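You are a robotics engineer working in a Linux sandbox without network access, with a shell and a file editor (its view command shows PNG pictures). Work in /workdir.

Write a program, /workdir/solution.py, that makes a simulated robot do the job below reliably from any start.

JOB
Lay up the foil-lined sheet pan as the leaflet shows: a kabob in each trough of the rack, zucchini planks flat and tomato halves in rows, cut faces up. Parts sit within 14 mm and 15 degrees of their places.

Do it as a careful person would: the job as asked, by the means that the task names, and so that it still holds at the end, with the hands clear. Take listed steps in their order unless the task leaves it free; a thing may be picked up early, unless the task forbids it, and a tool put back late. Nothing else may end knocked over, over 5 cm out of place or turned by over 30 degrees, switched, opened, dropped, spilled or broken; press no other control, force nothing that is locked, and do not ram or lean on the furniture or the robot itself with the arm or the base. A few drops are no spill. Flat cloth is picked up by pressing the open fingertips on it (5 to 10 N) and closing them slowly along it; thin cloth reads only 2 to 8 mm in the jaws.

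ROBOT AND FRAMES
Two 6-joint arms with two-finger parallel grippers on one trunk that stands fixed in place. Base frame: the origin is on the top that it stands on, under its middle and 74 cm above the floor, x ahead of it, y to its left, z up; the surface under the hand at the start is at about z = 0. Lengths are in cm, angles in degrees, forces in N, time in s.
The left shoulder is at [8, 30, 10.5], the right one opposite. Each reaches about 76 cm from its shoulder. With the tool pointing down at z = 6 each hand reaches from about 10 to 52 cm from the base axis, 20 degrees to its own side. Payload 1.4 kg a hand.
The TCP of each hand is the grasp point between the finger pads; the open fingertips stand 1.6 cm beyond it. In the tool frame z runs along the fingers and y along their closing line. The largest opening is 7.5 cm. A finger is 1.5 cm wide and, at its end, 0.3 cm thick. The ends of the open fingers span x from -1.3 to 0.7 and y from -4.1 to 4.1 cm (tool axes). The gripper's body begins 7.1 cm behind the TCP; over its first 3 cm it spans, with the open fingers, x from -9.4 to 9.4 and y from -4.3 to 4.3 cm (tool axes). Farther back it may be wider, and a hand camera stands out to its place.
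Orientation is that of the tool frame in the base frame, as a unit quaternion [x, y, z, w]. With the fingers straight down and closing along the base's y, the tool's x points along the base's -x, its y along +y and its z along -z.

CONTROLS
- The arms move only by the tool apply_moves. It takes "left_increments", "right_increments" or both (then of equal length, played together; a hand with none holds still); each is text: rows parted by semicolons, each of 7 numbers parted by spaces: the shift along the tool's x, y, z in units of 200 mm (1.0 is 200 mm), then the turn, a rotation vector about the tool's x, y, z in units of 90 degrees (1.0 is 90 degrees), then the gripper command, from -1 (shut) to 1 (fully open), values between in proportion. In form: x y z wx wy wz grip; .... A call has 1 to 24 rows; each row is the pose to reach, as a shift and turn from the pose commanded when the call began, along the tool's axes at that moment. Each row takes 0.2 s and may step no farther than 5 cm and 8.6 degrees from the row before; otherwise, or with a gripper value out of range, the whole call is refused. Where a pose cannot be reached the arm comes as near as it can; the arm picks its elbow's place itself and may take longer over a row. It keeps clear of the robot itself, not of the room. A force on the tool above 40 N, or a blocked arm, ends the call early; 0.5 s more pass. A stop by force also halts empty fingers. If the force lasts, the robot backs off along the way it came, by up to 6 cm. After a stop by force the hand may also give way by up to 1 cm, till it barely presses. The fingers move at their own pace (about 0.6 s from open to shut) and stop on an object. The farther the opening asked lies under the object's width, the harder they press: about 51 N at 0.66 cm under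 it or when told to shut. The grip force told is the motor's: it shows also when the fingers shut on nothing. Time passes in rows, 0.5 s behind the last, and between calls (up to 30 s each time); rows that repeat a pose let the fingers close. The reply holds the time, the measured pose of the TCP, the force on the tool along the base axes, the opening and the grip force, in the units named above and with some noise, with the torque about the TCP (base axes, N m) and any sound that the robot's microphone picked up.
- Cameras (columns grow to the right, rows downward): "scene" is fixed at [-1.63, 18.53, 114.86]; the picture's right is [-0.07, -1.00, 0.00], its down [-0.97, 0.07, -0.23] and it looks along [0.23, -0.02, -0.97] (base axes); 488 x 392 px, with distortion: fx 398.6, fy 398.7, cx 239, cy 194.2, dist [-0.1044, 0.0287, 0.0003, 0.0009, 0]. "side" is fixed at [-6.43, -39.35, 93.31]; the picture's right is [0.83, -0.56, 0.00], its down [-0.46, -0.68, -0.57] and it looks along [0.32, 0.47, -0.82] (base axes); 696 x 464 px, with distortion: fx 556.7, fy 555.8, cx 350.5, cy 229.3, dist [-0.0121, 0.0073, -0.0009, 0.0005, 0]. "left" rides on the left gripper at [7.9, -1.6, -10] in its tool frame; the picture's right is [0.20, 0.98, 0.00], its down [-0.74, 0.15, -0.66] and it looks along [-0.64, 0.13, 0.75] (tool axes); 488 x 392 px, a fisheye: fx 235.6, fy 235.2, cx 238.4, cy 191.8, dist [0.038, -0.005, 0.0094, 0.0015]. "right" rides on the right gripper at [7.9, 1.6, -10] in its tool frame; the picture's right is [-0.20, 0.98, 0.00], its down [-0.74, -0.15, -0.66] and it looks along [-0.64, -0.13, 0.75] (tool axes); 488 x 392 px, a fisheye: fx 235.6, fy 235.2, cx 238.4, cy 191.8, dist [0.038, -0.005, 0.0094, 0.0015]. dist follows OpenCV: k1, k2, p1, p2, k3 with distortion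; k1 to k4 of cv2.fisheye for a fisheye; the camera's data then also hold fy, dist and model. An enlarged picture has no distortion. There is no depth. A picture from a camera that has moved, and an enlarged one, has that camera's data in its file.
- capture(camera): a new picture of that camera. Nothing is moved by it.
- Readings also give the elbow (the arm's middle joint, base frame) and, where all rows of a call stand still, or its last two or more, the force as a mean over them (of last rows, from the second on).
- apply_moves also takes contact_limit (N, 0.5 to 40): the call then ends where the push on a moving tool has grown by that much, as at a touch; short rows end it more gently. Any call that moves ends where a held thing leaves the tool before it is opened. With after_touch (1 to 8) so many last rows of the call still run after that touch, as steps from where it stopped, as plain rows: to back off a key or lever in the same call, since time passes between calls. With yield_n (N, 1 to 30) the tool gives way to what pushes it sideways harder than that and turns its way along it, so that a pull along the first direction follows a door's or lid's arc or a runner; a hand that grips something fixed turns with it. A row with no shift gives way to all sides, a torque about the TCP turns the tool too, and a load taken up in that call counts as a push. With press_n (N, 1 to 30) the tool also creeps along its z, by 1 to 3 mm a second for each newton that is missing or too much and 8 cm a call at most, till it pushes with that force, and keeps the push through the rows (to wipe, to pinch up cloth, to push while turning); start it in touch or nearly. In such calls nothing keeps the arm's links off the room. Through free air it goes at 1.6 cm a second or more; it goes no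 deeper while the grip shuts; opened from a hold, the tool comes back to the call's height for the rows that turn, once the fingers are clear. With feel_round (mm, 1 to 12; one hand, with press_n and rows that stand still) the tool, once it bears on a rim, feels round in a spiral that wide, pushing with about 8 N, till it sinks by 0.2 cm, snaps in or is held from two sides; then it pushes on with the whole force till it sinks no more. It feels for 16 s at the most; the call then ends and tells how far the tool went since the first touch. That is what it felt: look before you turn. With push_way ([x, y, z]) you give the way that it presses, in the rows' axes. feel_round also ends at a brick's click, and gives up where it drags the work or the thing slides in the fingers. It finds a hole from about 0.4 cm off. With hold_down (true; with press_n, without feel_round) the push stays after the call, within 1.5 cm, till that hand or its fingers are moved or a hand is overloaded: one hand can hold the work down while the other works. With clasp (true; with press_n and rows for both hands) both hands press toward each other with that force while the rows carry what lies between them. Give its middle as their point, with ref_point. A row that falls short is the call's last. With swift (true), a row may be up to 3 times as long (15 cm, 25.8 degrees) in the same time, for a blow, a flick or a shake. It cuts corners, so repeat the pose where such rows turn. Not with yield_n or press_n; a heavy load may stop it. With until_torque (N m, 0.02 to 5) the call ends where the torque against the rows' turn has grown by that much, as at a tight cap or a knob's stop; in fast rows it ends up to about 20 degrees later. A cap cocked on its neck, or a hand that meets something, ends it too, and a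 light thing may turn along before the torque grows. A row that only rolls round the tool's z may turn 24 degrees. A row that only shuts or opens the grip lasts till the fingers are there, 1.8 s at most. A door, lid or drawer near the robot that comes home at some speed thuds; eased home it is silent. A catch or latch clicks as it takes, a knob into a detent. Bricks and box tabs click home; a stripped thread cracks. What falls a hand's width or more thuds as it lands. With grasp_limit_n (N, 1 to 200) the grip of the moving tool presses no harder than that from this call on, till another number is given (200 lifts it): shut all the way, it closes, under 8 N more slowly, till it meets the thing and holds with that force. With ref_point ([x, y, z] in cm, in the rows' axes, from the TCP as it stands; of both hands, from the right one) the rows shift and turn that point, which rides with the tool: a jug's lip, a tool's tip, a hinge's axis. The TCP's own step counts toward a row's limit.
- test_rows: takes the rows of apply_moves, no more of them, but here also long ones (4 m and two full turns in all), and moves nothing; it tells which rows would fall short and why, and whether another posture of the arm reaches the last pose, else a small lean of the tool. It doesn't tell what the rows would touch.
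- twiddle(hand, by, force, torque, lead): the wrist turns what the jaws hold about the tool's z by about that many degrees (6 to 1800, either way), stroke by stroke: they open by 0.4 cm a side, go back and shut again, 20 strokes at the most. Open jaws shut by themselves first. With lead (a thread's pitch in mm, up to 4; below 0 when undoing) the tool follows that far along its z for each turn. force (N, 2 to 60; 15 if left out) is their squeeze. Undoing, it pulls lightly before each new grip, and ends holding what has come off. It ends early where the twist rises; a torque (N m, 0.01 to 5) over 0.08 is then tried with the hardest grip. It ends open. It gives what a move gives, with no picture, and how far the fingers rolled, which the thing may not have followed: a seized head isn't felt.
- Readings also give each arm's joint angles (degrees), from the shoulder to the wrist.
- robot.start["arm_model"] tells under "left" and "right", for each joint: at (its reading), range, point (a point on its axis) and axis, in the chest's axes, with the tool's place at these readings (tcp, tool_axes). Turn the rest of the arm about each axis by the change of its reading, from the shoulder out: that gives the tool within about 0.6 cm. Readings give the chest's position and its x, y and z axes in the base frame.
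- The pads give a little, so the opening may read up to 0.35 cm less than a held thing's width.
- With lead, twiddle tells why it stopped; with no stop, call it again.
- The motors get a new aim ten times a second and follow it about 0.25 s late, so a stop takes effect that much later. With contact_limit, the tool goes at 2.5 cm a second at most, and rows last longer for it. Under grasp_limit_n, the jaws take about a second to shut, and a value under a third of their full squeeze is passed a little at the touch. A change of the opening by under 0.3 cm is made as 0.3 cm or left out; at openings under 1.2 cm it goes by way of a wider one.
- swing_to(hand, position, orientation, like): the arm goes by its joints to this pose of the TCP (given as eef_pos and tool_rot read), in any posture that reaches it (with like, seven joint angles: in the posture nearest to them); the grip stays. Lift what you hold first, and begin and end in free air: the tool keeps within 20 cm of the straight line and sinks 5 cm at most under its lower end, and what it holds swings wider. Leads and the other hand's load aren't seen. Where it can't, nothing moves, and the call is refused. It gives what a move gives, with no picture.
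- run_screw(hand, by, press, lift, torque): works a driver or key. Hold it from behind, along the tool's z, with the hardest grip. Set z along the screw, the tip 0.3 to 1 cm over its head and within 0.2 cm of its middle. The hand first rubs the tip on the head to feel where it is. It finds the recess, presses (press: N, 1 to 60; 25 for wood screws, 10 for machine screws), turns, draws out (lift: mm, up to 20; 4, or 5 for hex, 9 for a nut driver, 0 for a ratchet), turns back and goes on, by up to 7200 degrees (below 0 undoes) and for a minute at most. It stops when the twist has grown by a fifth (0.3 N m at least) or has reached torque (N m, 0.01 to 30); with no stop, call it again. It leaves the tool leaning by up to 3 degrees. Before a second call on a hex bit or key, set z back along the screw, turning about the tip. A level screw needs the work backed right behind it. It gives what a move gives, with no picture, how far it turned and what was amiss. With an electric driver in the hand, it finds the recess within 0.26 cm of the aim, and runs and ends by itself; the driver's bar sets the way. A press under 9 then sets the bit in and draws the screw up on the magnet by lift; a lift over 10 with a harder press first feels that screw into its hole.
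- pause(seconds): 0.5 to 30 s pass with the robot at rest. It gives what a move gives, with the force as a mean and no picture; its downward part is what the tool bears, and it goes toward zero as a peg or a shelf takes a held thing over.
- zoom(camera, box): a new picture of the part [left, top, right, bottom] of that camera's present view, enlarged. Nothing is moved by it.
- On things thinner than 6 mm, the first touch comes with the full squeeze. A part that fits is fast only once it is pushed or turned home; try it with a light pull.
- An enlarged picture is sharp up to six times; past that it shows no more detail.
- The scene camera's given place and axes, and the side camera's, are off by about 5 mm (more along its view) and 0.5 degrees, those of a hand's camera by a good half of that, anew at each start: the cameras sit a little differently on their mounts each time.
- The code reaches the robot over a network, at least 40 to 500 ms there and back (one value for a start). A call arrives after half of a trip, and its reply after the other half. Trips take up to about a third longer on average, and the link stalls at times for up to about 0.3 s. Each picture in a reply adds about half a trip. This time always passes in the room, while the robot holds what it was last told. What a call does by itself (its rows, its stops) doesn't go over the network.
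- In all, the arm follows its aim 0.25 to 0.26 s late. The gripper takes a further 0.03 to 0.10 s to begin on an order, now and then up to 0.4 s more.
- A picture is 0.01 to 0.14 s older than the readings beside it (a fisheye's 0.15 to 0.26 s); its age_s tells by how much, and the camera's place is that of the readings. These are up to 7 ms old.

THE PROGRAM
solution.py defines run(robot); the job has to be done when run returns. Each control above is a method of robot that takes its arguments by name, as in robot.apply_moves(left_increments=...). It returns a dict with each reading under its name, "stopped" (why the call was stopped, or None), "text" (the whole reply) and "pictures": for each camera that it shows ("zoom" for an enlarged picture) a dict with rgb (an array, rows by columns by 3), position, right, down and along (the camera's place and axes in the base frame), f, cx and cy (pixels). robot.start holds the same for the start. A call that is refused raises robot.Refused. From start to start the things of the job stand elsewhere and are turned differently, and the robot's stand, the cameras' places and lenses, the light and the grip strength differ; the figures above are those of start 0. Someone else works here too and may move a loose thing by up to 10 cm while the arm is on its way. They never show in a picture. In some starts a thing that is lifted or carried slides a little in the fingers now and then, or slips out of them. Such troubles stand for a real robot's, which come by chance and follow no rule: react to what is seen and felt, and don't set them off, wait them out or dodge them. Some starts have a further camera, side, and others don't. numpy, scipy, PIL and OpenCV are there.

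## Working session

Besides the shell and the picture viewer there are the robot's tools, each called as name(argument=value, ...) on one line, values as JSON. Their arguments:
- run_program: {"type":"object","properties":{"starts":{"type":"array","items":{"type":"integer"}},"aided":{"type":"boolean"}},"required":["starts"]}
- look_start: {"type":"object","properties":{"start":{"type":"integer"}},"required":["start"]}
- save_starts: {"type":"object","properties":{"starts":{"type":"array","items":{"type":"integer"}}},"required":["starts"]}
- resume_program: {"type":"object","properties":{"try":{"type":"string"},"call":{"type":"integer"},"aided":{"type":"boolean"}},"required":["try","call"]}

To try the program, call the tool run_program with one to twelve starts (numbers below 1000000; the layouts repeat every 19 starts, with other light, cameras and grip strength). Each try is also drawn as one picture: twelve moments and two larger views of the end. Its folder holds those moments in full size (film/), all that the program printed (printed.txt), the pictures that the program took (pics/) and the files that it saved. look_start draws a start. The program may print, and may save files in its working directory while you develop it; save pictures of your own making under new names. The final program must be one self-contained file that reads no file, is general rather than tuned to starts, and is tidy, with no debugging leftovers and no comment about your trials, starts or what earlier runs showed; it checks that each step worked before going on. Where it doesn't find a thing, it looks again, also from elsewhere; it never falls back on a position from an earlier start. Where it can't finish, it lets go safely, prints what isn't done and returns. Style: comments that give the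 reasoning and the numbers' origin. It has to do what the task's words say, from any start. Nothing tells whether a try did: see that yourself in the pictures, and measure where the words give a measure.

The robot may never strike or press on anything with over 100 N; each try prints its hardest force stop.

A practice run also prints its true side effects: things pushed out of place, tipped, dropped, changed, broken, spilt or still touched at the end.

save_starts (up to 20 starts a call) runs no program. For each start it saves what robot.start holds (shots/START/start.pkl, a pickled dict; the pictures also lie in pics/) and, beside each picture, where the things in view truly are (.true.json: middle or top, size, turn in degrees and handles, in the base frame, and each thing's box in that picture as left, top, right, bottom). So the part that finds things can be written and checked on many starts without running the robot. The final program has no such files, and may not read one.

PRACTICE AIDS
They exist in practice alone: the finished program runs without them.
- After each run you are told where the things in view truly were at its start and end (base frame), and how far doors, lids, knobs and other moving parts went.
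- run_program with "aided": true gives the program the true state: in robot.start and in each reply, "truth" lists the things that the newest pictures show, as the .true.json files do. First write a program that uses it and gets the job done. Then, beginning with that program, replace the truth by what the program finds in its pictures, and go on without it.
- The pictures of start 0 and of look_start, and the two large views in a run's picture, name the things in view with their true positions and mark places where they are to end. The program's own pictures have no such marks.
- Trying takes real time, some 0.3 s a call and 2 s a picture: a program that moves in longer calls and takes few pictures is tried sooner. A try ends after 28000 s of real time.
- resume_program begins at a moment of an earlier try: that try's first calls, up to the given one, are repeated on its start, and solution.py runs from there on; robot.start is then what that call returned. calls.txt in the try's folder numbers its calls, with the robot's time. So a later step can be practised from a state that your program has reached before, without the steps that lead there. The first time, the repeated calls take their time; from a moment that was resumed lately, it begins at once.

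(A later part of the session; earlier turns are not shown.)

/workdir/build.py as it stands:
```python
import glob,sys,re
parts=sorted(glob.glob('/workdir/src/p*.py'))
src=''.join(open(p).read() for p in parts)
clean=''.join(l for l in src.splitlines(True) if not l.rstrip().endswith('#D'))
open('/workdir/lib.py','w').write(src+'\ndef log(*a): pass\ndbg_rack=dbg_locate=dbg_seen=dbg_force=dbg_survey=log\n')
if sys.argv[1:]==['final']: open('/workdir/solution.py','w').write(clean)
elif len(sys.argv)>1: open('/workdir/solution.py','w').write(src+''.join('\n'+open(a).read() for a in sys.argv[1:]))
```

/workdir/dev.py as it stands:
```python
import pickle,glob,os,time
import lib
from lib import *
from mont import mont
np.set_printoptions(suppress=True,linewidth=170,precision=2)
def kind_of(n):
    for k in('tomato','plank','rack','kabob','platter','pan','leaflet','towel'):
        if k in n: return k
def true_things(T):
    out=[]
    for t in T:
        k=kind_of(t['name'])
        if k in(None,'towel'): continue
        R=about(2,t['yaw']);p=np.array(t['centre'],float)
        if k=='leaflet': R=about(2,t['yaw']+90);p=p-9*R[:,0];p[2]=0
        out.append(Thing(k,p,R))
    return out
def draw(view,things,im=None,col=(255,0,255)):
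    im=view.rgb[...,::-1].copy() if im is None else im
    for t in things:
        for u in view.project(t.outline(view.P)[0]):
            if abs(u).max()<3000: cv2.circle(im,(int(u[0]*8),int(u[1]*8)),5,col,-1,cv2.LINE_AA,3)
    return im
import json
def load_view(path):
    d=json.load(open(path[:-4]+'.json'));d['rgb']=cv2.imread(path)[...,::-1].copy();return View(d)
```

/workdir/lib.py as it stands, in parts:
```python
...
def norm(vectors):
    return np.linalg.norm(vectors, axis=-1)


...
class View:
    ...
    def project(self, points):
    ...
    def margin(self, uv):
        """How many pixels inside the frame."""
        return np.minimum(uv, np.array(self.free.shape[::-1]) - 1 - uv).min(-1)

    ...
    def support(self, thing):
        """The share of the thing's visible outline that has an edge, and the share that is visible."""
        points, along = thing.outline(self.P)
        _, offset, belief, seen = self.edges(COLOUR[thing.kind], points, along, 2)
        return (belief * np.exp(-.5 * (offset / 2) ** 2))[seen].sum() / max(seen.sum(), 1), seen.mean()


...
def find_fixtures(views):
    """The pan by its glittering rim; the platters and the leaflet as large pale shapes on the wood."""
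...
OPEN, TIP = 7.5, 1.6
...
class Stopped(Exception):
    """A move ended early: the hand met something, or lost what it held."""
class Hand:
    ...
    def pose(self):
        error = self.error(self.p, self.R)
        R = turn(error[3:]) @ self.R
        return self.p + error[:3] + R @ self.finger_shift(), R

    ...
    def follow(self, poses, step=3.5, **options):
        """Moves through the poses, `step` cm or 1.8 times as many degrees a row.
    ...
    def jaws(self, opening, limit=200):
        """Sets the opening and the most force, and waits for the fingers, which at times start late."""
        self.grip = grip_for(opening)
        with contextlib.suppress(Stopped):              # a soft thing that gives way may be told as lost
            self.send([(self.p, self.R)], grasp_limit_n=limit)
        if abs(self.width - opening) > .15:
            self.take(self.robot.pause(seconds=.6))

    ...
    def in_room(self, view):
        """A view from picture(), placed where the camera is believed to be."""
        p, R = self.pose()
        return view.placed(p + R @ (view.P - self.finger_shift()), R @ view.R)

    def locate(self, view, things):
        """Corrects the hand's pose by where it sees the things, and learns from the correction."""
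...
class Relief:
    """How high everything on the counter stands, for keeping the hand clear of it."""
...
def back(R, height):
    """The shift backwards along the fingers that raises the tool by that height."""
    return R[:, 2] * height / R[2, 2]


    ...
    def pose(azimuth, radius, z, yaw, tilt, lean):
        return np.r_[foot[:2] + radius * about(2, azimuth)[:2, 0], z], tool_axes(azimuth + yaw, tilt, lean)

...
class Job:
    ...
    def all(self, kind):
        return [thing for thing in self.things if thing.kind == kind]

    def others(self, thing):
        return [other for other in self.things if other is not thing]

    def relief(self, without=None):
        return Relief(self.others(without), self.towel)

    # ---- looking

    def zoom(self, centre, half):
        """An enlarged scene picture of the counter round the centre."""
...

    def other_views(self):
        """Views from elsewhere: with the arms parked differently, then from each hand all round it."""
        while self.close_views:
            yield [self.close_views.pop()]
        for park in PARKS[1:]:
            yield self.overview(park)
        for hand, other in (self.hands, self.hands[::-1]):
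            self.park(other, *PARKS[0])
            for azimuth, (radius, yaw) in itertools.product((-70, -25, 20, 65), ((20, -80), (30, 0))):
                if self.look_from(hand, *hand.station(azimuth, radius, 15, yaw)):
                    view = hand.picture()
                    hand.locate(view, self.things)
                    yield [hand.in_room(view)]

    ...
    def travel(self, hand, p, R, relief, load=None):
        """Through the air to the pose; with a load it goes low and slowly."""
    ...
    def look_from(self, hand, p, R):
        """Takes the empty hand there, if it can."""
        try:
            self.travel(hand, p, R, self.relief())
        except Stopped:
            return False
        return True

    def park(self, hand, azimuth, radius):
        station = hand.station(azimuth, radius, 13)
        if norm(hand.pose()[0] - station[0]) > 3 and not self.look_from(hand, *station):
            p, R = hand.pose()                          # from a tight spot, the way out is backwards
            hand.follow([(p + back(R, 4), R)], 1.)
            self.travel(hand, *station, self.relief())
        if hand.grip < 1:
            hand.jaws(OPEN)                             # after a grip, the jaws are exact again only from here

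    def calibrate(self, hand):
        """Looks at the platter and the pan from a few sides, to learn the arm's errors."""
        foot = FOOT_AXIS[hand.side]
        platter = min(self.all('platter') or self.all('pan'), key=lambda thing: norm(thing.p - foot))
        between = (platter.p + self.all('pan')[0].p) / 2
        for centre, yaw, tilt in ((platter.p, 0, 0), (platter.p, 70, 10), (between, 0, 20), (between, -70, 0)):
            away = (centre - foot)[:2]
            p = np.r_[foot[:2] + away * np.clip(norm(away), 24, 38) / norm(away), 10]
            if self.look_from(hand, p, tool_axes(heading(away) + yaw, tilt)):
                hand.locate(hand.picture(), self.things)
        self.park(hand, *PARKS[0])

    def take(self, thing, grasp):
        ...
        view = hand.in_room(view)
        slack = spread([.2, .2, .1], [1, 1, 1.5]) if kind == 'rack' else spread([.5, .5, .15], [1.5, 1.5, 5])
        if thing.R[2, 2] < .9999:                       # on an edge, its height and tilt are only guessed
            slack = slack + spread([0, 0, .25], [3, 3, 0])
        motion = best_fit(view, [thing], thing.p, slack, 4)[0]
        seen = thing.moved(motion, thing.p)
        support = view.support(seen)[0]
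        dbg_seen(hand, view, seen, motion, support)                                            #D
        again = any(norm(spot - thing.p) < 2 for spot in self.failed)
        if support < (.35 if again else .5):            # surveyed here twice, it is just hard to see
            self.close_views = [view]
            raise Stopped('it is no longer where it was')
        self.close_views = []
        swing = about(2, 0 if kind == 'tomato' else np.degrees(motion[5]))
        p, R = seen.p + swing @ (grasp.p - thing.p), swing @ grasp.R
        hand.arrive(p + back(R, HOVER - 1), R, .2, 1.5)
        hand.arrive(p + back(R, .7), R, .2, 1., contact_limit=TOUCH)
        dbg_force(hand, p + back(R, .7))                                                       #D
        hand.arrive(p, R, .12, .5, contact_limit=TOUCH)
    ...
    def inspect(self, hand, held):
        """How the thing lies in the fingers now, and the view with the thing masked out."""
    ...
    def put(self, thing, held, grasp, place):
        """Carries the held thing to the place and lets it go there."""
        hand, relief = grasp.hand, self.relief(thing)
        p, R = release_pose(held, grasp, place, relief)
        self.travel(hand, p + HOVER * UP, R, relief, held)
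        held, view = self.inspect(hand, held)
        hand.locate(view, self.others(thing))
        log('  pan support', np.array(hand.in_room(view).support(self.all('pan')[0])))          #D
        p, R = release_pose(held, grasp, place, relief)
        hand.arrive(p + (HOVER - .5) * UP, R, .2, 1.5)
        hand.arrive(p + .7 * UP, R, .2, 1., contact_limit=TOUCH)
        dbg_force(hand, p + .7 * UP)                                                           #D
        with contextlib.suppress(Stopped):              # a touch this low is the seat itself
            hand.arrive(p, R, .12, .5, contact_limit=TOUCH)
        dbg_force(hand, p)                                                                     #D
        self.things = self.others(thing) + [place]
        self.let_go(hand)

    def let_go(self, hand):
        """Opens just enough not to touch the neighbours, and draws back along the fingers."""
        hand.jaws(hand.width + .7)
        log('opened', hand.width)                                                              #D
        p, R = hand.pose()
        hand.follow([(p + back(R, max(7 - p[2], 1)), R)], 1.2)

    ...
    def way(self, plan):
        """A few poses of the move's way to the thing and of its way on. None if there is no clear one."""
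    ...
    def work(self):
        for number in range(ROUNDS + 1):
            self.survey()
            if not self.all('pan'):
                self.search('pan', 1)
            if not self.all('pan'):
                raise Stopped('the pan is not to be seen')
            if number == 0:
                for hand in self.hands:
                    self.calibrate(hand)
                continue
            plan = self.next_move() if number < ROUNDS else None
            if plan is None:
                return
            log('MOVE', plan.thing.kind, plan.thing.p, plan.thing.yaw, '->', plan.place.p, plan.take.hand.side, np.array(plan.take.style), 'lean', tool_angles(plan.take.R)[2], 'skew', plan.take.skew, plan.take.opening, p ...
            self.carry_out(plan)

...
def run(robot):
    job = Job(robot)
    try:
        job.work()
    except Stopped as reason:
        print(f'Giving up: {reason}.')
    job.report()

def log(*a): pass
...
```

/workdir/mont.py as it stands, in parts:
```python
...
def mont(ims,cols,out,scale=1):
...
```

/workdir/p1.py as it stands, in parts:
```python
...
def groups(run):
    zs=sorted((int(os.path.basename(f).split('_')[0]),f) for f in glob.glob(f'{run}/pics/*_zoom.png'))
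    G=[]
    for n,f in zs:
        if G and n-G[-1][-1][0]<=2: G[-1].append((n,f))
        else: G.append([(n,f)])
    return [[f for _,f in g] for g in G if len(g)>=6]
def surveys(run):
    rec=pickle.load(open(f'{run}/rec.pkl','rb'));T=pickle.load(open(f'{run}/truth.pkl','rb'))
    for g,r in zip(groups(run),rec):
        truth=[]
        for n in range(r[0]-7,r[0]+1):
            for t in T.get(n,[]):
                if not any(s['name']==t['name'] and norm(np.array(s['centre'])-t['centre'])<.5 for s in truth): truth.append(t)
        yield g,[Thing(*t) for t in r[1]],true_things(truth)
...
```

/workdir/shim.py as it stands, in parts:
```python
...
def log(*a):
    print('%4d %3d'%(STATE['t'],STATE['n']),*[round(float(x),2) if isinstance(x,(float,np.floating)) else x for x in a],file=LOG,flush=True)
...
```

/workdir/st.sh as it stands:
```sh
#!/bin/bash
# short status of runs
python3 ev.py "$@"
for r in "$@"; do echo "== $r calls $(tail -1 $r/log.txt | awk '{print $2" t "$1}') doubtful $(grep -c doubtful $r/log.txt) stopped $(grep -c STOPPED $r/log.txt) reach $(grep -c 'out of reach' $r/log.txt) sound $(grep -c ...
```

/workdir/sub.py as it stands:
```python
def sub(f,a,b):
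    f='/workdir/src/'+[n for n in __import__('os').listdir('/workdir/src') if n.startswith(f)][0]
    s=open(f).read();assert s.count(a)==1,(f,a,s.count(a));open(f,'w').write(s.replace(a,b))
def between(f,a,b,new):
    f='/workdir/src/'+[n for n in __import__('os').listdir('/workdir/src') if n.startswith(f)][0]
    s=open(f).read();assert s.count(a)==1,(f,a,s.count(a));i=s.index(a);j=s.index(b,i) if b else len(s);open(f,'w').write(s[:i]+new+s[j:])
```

run_program(starts=[17,13], aided=true)

```text
start 17: the program ran to its end; ended at 900 s after 475 calls; force stops 0; side effects: none; picture: runs/045_start17/film.png
truly, at the start (base frame, cm): foil-lined sheet pan middle [27.8, -2.9, 1.2], turned -4.0 degrees; kabob rack middle [20.1, 28.8, 1.7], turned 0.0 degrees; shaped beef kabob middle [34.4, 36.9, 1.9], turned 2.0 degrees; zucchini plank middle [22.8, -47.6, 0.9], turned -169.0 degrees; shaped beef kabob middle [33.8, 31.5, 1.9], turned -2.0 degrees; zucchini plank middle [26.1, -28.4, 1.3], turned -93.0 degrees; shaped beef kabob middle [25.8, 46.0, 1.5], turned -155.0 degrees; zucchini plank middle [32.7, -29.2, 1.3], turned -88.0 degrees; shaped beef kabob middle [33.9, 20.7, 1.9], turned -2.0 degrees; zucchini plank middle [39.3, -28.4, 1.3], turned -95.0 degrees; tomato half middle [-2.1, -16.3, 1.2], turned -170.0 degrees; tomato half middle [52.8, -31.3, 1.2], turned -137.0 degrees; tomato half middle [40.4, -47.2, 1.2], turned -157.0 degrees; vegetable platter middle [29.4, -33.5, 0.6], turned -90.0 degrees; meat platter middle [26.9, 28.8, 0.6], turned -90.0 degrees; leaflet middle [54.7, 1.7, 13.3], turned -86.0 degrees
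truly, at the end (base frame, cm): foil-lined sheet pan middle [27.8, -2.9, 1.2], turned -4.0 degrees; kabob rack middle [28.9, 5.6, 1.7], turned -95.0 degrees; shaped beef kabob middle [26.5, 5.6, 2.9], turned -95.0 degrees; zucchini plank middle [20.6, -6.0, 1.3], turned -94.0 degrees; shaped beef kabob middle [31.3, 5.3, 2.9], turned -95.0 degrees; zucchini plank middle [30.3, -6.9, 1.3], turned -94.0 degrees; shaped beef kabob middle [21.6, 6.0, 2.9], turned 85.0 degrees; zucchini plank middle [35.2, -7.3, 1.3], turned -94.0 degrees; shaped beef kabob middle [36.1, 5.0, 2.9], turned -95.0 degrees; zucchini plank middle [25.3, -6.5, 1.3], turned -94.0 degrees; tomato half middle [20.7, -14.3, 1.6], turned 11.0 degrees; tomato half middle [33.9, -15.4, 1.6], turned -124.0 degrees; tomato half middle [27.0, -14.8, 1.6], turned -132.0 degrees; checked tea towel middle [25.6, -64.0, 1.8], its own corners [[22.6, -56.0, 0.1], [16.8, -61.8, 1.8], [32.5, -74.5, 0.1], [39.5, -59.7, 0.1]], 32% lying open; vegetable platter middle [29.4, -33.4, 0.6], turned -90.0 degrees; meat platter middle [26.9, 28.8, 0.6], turned -90.0 degrees
The kabob needs another try: the held thing left the tool.
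The plank needs another try: the held thing left the tool.
The pan is laid up as the leaflet shows.

start 13: the program ran to its end; ended at 710 s after 427 calls; force stops 0; side effects: none; picture: runs/045_start13/film.png
truly, at the start (base frame, cm): foil-lined sheet pan middle [38.2, 17.8, 1.2], turned 2.0 degrees; kabob rack middle [25.0, 47.6, 1.8], turned 25.0 degrees; shaped beef kabob middle [47.1, 56.3, 1.9], turned 148.0 degrees; zucchini plank middle [17.8, 11.2, 0.9], turned 89.0 degrees; shaped beef kabob middle [61.5, 52.1, 1.5], turned 45.0 degrees; zucchini plank middle [36.1, -8.4, 1.3], turned -93.0 degrees; shaped beef kabob middle [36.9, 69.9, 1.5], turned 155.0 degrees; zucchini plank middle [46.9, -19.1, 1.3], turned 179.0 degrees; shaped beef kabob middle [48.3, 42.0, 1.9], turned -6.0 degrees; zucchini plank middle [49.3, -8.4, 1.3], turned -95.0 degrees; tomato half middle [16.2, 0.8, 1.2], turned -113.0 degrees; tomato half middle [27.4, -14.5, 1.6], turned 56.0 degrees; tomato half middle [57.8, -12.7, 1.2], turned -11.0 degrees; checked tea towel middle [35.6, -44.0, 1.8], its own corners [[32.6, -36.0, 0.1], [26.8, -41.8, 1.8], [42.5, -54.5, 0.1], [49.5, -39.7, 0.1]], 33% lying open; vegetable platter middle [39.4, -13.5, 0.6], turned -90.0 degrees; meat platter middle [39.4, 49.5, 0.6], turned -90.0 degrees
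truly, at the end (base frame, cm): foil-lined sheet pan middle [38.2, 17.8, 1.2], turned 2.0 degrees; kabob rack middle [38.1, 26.0, 1.7], turned 92.0 degrees; shaped beef kabob middle [40.5, 26.1, 2.8], turned 92.0 degrees; zucchini plank middle [45.8, 14.1, 1.3], turned 92.0 degrees; shaped beef kabob middle [30.7, 25.9, 2.9], turned -88.0 degrees; zucchini plank middle [40.9, 14.2, 1.3], turned -87.0 degrees; shaped beef kabob middle [35.6, 25.9, 2.9], turned 92.0 degrees; zucchini plank middle [31.2, 13.7, 1.3], turned -87.0 degrees; shaped beef kabob middle [45.2, 26.3, 2.9], turned 92.0 degrees; zucchini plank middle [36.0, 14.0, 1.3], turned -87.0 degrees; tomato half middle [45.0, 6.2, 1.6], turned 103.0 degrees; tomato half middle [38.8, 6.1, 1.6], turned -148.0 degrees; tomato half middle [32.6, 5.8, 1.6], turned 0.0 degrees; checked tea towel middle [35.6, -44.0, 1.8], its own corners [[32.6, -36.0, 0.1], [26.8, -41.8, 1.8], [42.5, -54.5, 0.1], [49.5, -39.7, 0.1]], 33% lying open
The pan is laid up as the leaflet shows.
```

```bash
cd /workdir && ./st.sh runs/045_*; grep -E "MOVE|doubtful|shut|STOPPED" runs/045_start17/log.txt | cut -c1-210; grep shut runs/045_start13/log.txt | tail -4
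```

```text
045_start13 r1 0.35 (+0.2 -0.3) 0° k4 0.35 (+0.1 -0.2) 0° p4 0.44 (+0.1 -0.2) 1° t3 0.52 (+0.2 +0.1) 0° | moves 12 search 0 tilted [1, 7, 6, 6]
045_start17 r1 0.51 (+0.5 +0.1) 1° k4 0.58 (+0.5 -0.1) 1° p4 0.58 (+0.3 -0.1) 0° t3 0.47 (+0.2 -0.1) 0° | moves 14 search 0 tilted [4, 3, 19, 3]
== runs/045_start13 calls 427 t 707 doubtful 0 stopped 0 reach 0 sound 0
== runs/045_start17 calls 475 t 895 doubtful 2 stopped 2 reach 0 sound 0
The kabob needs another try: the held thing left the tool.
The plank needs another try: the held thing left the tool.
  76  38 MOVE rack [20.32 26.96  1.82] 0.41 -> [28.91  3.76  1.7 ] left [-10.     0.     0.    -2.36   1.  ] lean 0.0 skew 0 4.26 0.11 0.11
  98  46 shut 3.37 26.4
 128  67 MOVE kabob [34.08 18.96  1.95] -1.9 -> [36.11  3.26  2.9 ] left [0.  0.  0.  0.  0.9] lean -8.0 skew 0 5.1 0.6 0.0
 157  77 shut 3.03 6.7
 190  99 MOVE kabob [34.01 29.74  1.95] -2.0 -> [31.41  3.67  2.9 ] left [0.  0.  0.  0.  0.9] lean 0.0 skew 0 4.3 0.24 0.0
 214 107 shut 2.96 8.3
 219 110   STOPPED stopped in row 8 (left hand): the held thing left the tool; the commanded pose is now the measured one th: 7.51 | right_gripper_force: 0.0 | right_joint angles: [-125.8, -3.7, 0.0, 107.6, 79.
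 235 127 MOVE kabob [34.15 26.16  1.95] 162.5 -> [31.41  3.67  2.9 ] left [0.  0.  0.  0.  0.9] lean 0.0 skew 0 5.1 0.2 0.0
 262 137 shut 3.0 5.2
 295 160 MOVE kabob [34.57 35.11  1.95] 1.86 -> [26.71  4.09  2.9 ] left [0.  0.  0.  0.  0.9] lean 8.0 skew 0 5.1 0.59 0.0
 320 169 shut 3.03 7.6
 350 190 MOVE kabob [25.93 43.99  1.55] 23.15 -> [22.02  4.49  2.9 ] left [0.  0.  0.  0.  0.9] lean 0.0 skew 0 5.1 0.0 0.0
 372 198 shut 2.96 6.8
 405 220 MOVE plank [ 32.96 -30.98   1.3 ] 91.99 -> [35.31 -8.94  1.3 ] right [0. 0. 0. 0. 1.] lean 0.0 skew 0 5.7 0.0 0.0
 437 232 shut 3.59 3.9
 464 252 MOVE plank [ 22.89 -36.34   1.3 ] 88.14 -> [30.39 -8.52  1.3 ] right [0. 0. 0. 0. 1.] lean 0.0 skew 0 5.7 0.0 0.42
 498 262 shut 3.55 4.4
 530 285 MOVE plank [ 39.61 -30.18   1.3 ] 86.38 -> [25.47 -8.13  1.3 ] right [-10.   0.   0.   0.   1.] lean 0.0 skew 0 4.3 0.85 0.11
 564 295 shut 3.51 6.8
 591 315 MOVE plank [ 23.33 -49.56   0.9 ] 11.81 -> [20.55 -7.72  1.3 ] right [10.  -7.   0.   0.   0.5] lean -7.0 skew 18 6.67 2.75 1.47
 618 323 shut 3.85 3.3
 620 324   STOPPED stopped in row 3 (right hand): the held thing left the tool; the commanded pose is now the measured one th: 3.07 | right_gripper_force: 0.1 | right_joint angles: [-47.9, 5.3, 0.0, 116.9, 69.6
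 630 338 MOVE plank [ 23.28 -49.9    0.9 ] 11.75 -> [20.55 -7.74  1.3 ] right [0.   0.   0.   0.   0.75] lean 0.0 skew 0 4.3 1.65 0.5
 658 350 shut 3.55 5.2
 689 371 MOVE tomato [ 53.08 -33.08   1.15] 0.01 -> [ 33.74 -16.97   1.55] right [10.   0.   0.   0.   1.2] lean 0.0 skew 0 6.6 0.11 0.11
 721 384 shut 4.55 2.8
 747 406   doubtful [ -2.1  -17.82   1.15] [10.   0.   0.   0.   1.2] [-156.   10.    0.] False 3.17
 747 408   doubtful [ -2.1  -17.82   1.15] [0.  0.  0.  0.  1.2] [12. -0.  0.] False 2.96
 747 409 MOVE tomato [ 40.66 -48.92   1.26] -0.3 -> [ 27.26 -16.44   1.55] right [0.  0.  0.  0.  1.2] lean 0.0 skew 0 6.6 0.0 0.0
 791 421 shut 4.55 1.7
 823 443 MOVE tomato [ -2.12 -17.87   1.15] 0.04 -> [ 20.79 -15.91   1.55] right [10.   0.   0.   0.   1.2] lean 0.0 skew 0 6.6 0.5 0.11
 859 455 shut 4.51 2.0
 504 304 shut 3.58 4.6
 562 338 shut 4.55 2.6
 617 370 shut 4.52 2.1
 682 408 shut 4.55 2.7
```

View /workdir/runs/045_start17/film.png

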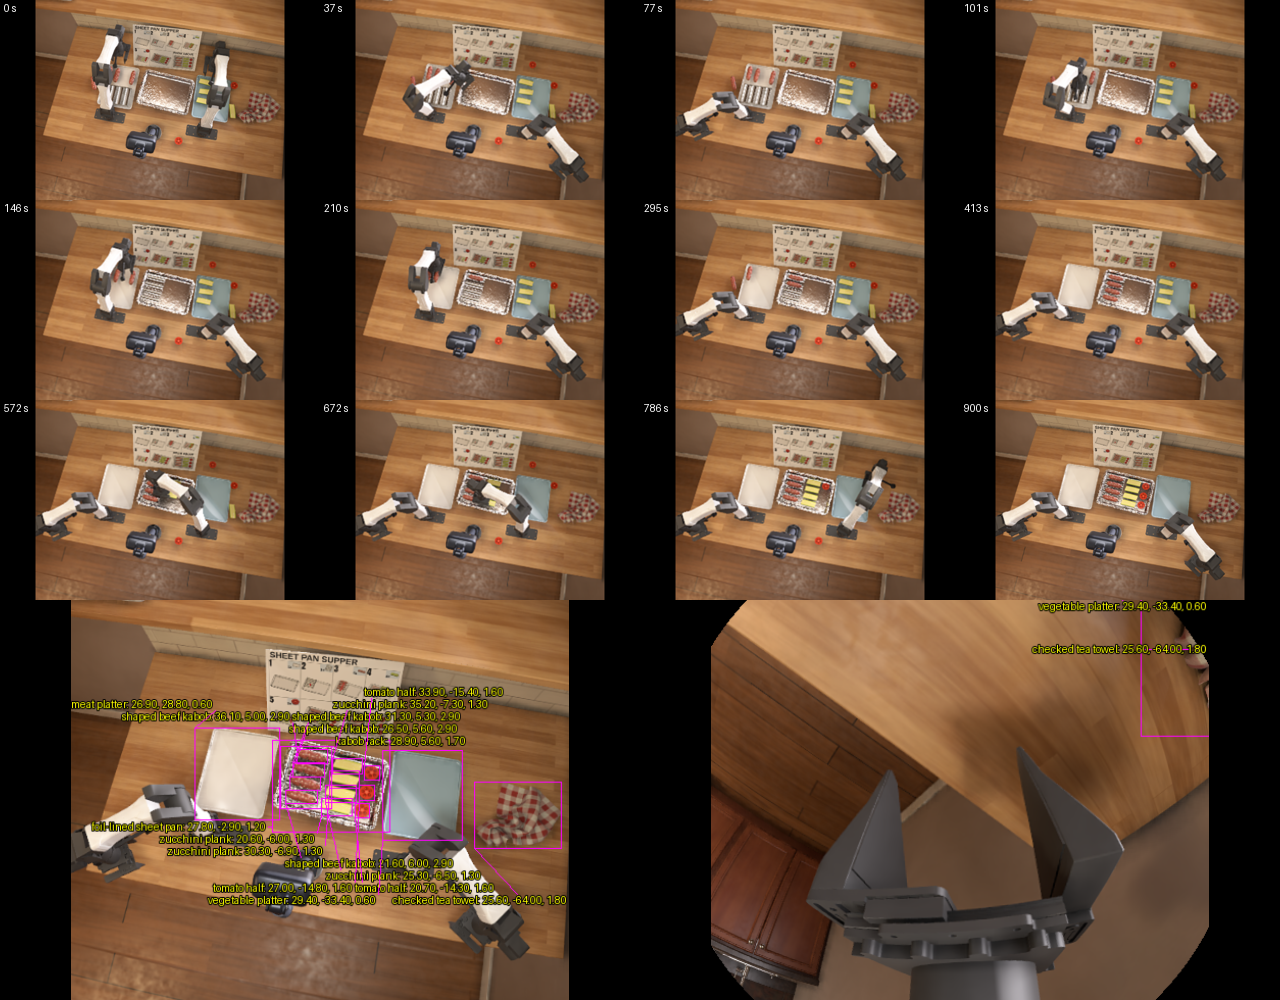

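```bash
cd /workdir && cat > m3.py <<'E'
from p1 import *
ims=[]
for s in range(19):
    runs=[r for r in sorted(glob.glob(f'runs/*_start{s}')) if os.path.exists(r+'/rec.pkl') and groups(r) and int(r[5:8]) not in range(37,45)]
    if not runs: print('none',s);continue
    run=runs[-1];g=groups(run)[0];views=[load_view(f) for f in g[:6]]
    card=[t for t in find_fixtures(views) if t.kind=='leaflet'][0]
    a,b=np.meshgrid(np.linspace(17,0,130),np.linspace(21,-21,320),indexing='ij')
    P=np.stack([a*.5,b,a*.866],-1)@card.R.T+card.p
    v=max(views,key=lambda v:np.minimum(v.margin(v.project(P)),0).mean())
    uv=v.project(P).astype(np.float32)
    im=cv2.remap(v.rgb[...,::-1].copy(),uv[...,0],uv[...,1],cv2.INTER_LINEAR)
    cv2.putText(im,str(s),(3,14),0,.5,(255,0,0),2);ims.append(im)
mont(ims,4,'v/m.png')
E
python3 m3.py
```

```text
(no output)
```

View /workdir/v/m.png

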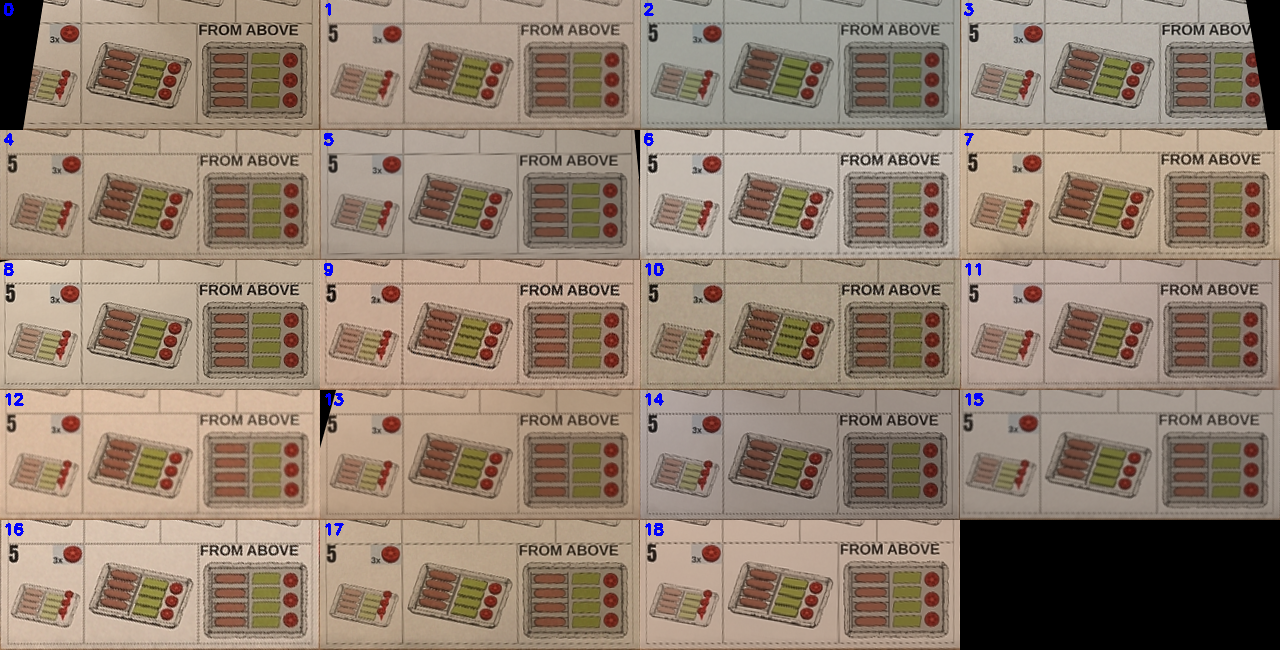

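```bash
cd /workdir && for r in runs/035_* runs/036_start1[2356] runs/036_start18 runs/045_*; do echo -n "${r:5} "; grep "pan support" $r/log.txt | tr -d '[]' | awk '{printf "%d/%d ", $5*100,$6*100}'; echo; done; grep -E "survey|MOVE|locate|pan supp|STOPPED" runs/036_start15/log.txt | sed -E 's/survey.*(pan\([^)]*\)).*/survey \1/' | cut -c1-130 | head -32
```

```text
035_start1 63/19 48/36 63/48 66/51 51/56 42/49 60/42 74/40 66/31 28/36 66/36 33/78 
035_start10 47/33 55/46 53/50 57/54 62/50 68/38 75/43 76/41 70/32 32/34 51/57 46/62 
035_start11 44/26 54/45 56/52 60/55 33/56 49/39 72/42 72/41 57/28 51/28 39/59 35/59 
035_start4 52/17 61/43 56/48 70/50 41/56 49/49 60/43 77/39 69/31 50/53 49/62 59/46 
035_start6 45/20 56/44 56/51 56/53 61/51 61/39 71/43 72/38 68/31 34/34 25/38 37/76 
035_start9 25/17 23/43 44/47 52/52 22/55 32/46 55/41 74/40 67/28 60/53 62/45 28/76 
036_start12 43/8 54/38 56/40 49/67 55/39 43/38 21/41 79/41 40/44 34/42 50/31 38/59 56/61 
036_start13 22/8 57/36 42/41 38/40 27/62 46/28 44/40 56/52 52/41 61/33 39/62 22/62 
036_start15 17/20 56/45 45/51 46/52 39/53 46/36 60/42 72/40 28/48 46/30 28/36 45/55 
036_start16 46/18 61/38 47/38 64/52 63/53 40/49 60/39 70/39 56/28 35/45 38/56 11/75 52/60 
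036_start18 56/9 43/39 52/41 48/41 51/38 62/35 40/46 68/40 66/31 42/31 49/50 39/46 
045_start13 19/8 57/35 45/41 42/40 21/62 50/30 47/40 56/51 61/42 60/32 40/59 19/74 
045_start17 28/36 60/45 43/50 46/54 45/53 51/35 55/42 65/44 61/31 35/33 39/52 30/57 
  14  11 survey pan(39.6 -0.6 1)
  26  13   locate left m [-1.14 -1.09 -1.06 -0.17 -2.17 -5.08] score 63.52 sd 1.19
  31  15   locate left m [-0.28 -0.02  0.37  0.42 -0.69 -0.04] score 94.62 sd 0.36
  36  17   locate left m [ 0.19 -0.77  0.28 -0.2  -0.59  0.24] score 77.77 sd 0.32
  41  19   locate left m [-0.04 -0.15  0.06 -0.02  0.05  0.4 ] score 5.98 sd 0.29
  59  24   locate right m [-1.82 -0.91 -0.41  0.34  0.93 -1.59] score 49.06 sd 1.2
  63  26   locate right m [-0.17  0.04 -0.07  0.92 -0.59 -0.03] score 66.23 sd 0.36
  67  28   locate right m [ 0.22  0.06  0.19  0.94 -0.7  -0.23] score 43.97 sd 0.28
  72  30   locate right m [-0.31 -0.17  0.02  0.21  0.02  0.09] score 46.62 sd 0.28
  80  39 survey pan(31.9 0.3 0)
  80  40 MOVE rack [33.7  29.8   1.89] 2.45 -> [31.77  8.8   1.7 ] left [0.   0.   0.   2.36 1.  ] lean 0.0 skew 0 4.26 0.0 0.0
  93  43   locate left m [-0.23  0.06 -0.07 -0.25  0.22 -0.28] score 45.61 sd 0.22
 112  53   locate left m [ 0.01  0.03  0.15 -0.74  0.56  0.16] score 11.35 sd 0.24
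 112  53   pan support [0.17 0.2 ]
 118  56   STOPPED stopped in row 3 (left hand): the force on the tool changed by as much as was asked; the commanded pose now lie
 131  68 survey pan(31.9 0.3 0)
 131  69 MOVE kabob [48.18 24.07  2.2 ] 92.42 -> [38.77  8.85  2.9 ] left [0.  0.  0.  0.  0.9] lean 0.0 skew 0 5.1 0.0 0.0
 150  73   locate left m [ 0.02  0.06  0.09  0.25 -0.03  0.78] score 45.8 sd 0.24
 178  85   locate left m [ 0.08 -0.13  0.45 -0.09  0.45 -0.47] score 51.38 sd 0.22
 178  85   pan support [0.56 0.45]
 198 100 survey pan(31.9 0.3 0)
 198 101 MOVE kabob [47.49 33.36  1.95] 0.12 -> [34.1   8.81  2.9 ] left [0.  0.  0.  0.  0.9] lean 0.0 skew 0 4.3 0.24 0.0
 215 105   locate left m [-0.23 -0.11  0.1  -0.11  0.08  0.14] score 38.65 sd 0.21
 238 118   locate left m [-0.04 -0.09  0.29 -0.08  0.09 -0.09] score 50.82 sd 0.2
 238 118   pan support [0.45 0.51]
 257 133 survey pan(31.9 0.3 0)
 257 134 MOVE kabob [47.9  38.88  1.95] 4.95 -> [29.44  8.74  2.9 ] left [0.  0.  0.  0.  0.9] lean 8.0 skew 0 5.1 0.51 0.0
 273 138   locate left m [-0.03 -0.04  0.07 -0.08  0.    0.05] score 20.95 sd 0.21
 295 149   locate left m [-0.14 -0.03  0.39 -0.37 -0.41  0.29] score 47.31 sd 0.2
 295 149   pan support [0.46 0.52]
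 315 165 survey pan(31.9 0.3 0)
 315 166 MOVE kabob [61.11 36.28  1.55] 101.4 -> [24.69  8.65  2.9 ] left [0.  0.  0.  0.  0.9] lean -8.0 skew 0 5.1 0.51 0.0
```

```bash
cd /workdir && cat > e4.py <<'E'
from sub import *
sub('p6','''    def other_views(self):''','''    def pan_moved(self):
        """Whether the scene camera shows the pan elsewhere now. An arm may hide a good part of it."""
        pan = self.all('pan')[0]
        found = find_fixtures([self.zoom(pan.p[:2], (24, 28))])
        log('  pan check', [np.round(thing.p - pan.p, 1) for thing in found if thing.kind == 'pan'])  #D
        return any(thing.kind == 'pan' and norm(thing.p - pan.p) > 2 for thing in found)

    def other_views(self):''')
sub('p6','''    def relief(self, without=None):
        return Relief(self.others(without), self.towel)
''','''    def relief(self, without=None):
        return Relief(self.others(without), self.towel)

    def failed_before(self, thing):
        return any(norm(spot - thing.p) < 2 for spot in self.failed)
''')
sub('p6','''        again = any(norm(spot - thing.p) < 2 for spot in self.failed)
        if support < (.35 if again else .5):            # surveyed here twice, it is just hard to see
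''','''        if support < (.35 if self.failed_before(thing) else .5):        # surveyed here twice, it is just hard to see
''')
sub('p6','''        held, view = self.inspect(hand, held)
        hand.locate(view, self.others(thing))
        log('  pan support', np.array(hand.in_room(view).support(self.all('pan')[0])))          #D
''','''        if not self.failed_before(thing) and self.pan_moved():
            raise Stopped('the pan has been moved')
        held, view = self.inspect(hand, held)
        hand.locate(view, self.others(thing))
''')
between('p6','    def park(self','    def calibrate(','''    def park(self, hand, azimuth, radius):
        """Takes the hand out of the scene camera's way. If that fails, it only hides a little more."""
        station = hand.station(azimuth, radius, 13)
        with contextlib.suppress(Stopped):
            if norm(hand.pose()[0] - station[0]) > 3 and not self.look_from(hand, *station):
                p, R = hand.pose()                      # from a tight spot, the way out is backwards
                hand.follow([(p + back(R, 4), R)], 1.)
                self.travel(hand, *station, self.relief())
            if hand.grip < 1:
                hand.jaws(OPEN)                         # after a grip, the jaws are exact again only from here

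''')
sub('p6','''            self.let_go(hand)

    # ---- deciding''','''            with contextlib.suppress(Stopped):
                self.let_go(hand)

    # ---- deciding''')
sub('p6','''                raise Stopped('the pan is not to be seen')
''','''                return print('The pan is not to be seen.')
''')
sub('p6','''    try:
        job.work()
    except Stopped as reason:
        print(f'Giving up: {reason}.')
''','''    job.work()
''')
E
python3 e4.py && python3 build.py && python3 build.py shim.py && python3 -c "import solution"
```

```text
(no output)
```

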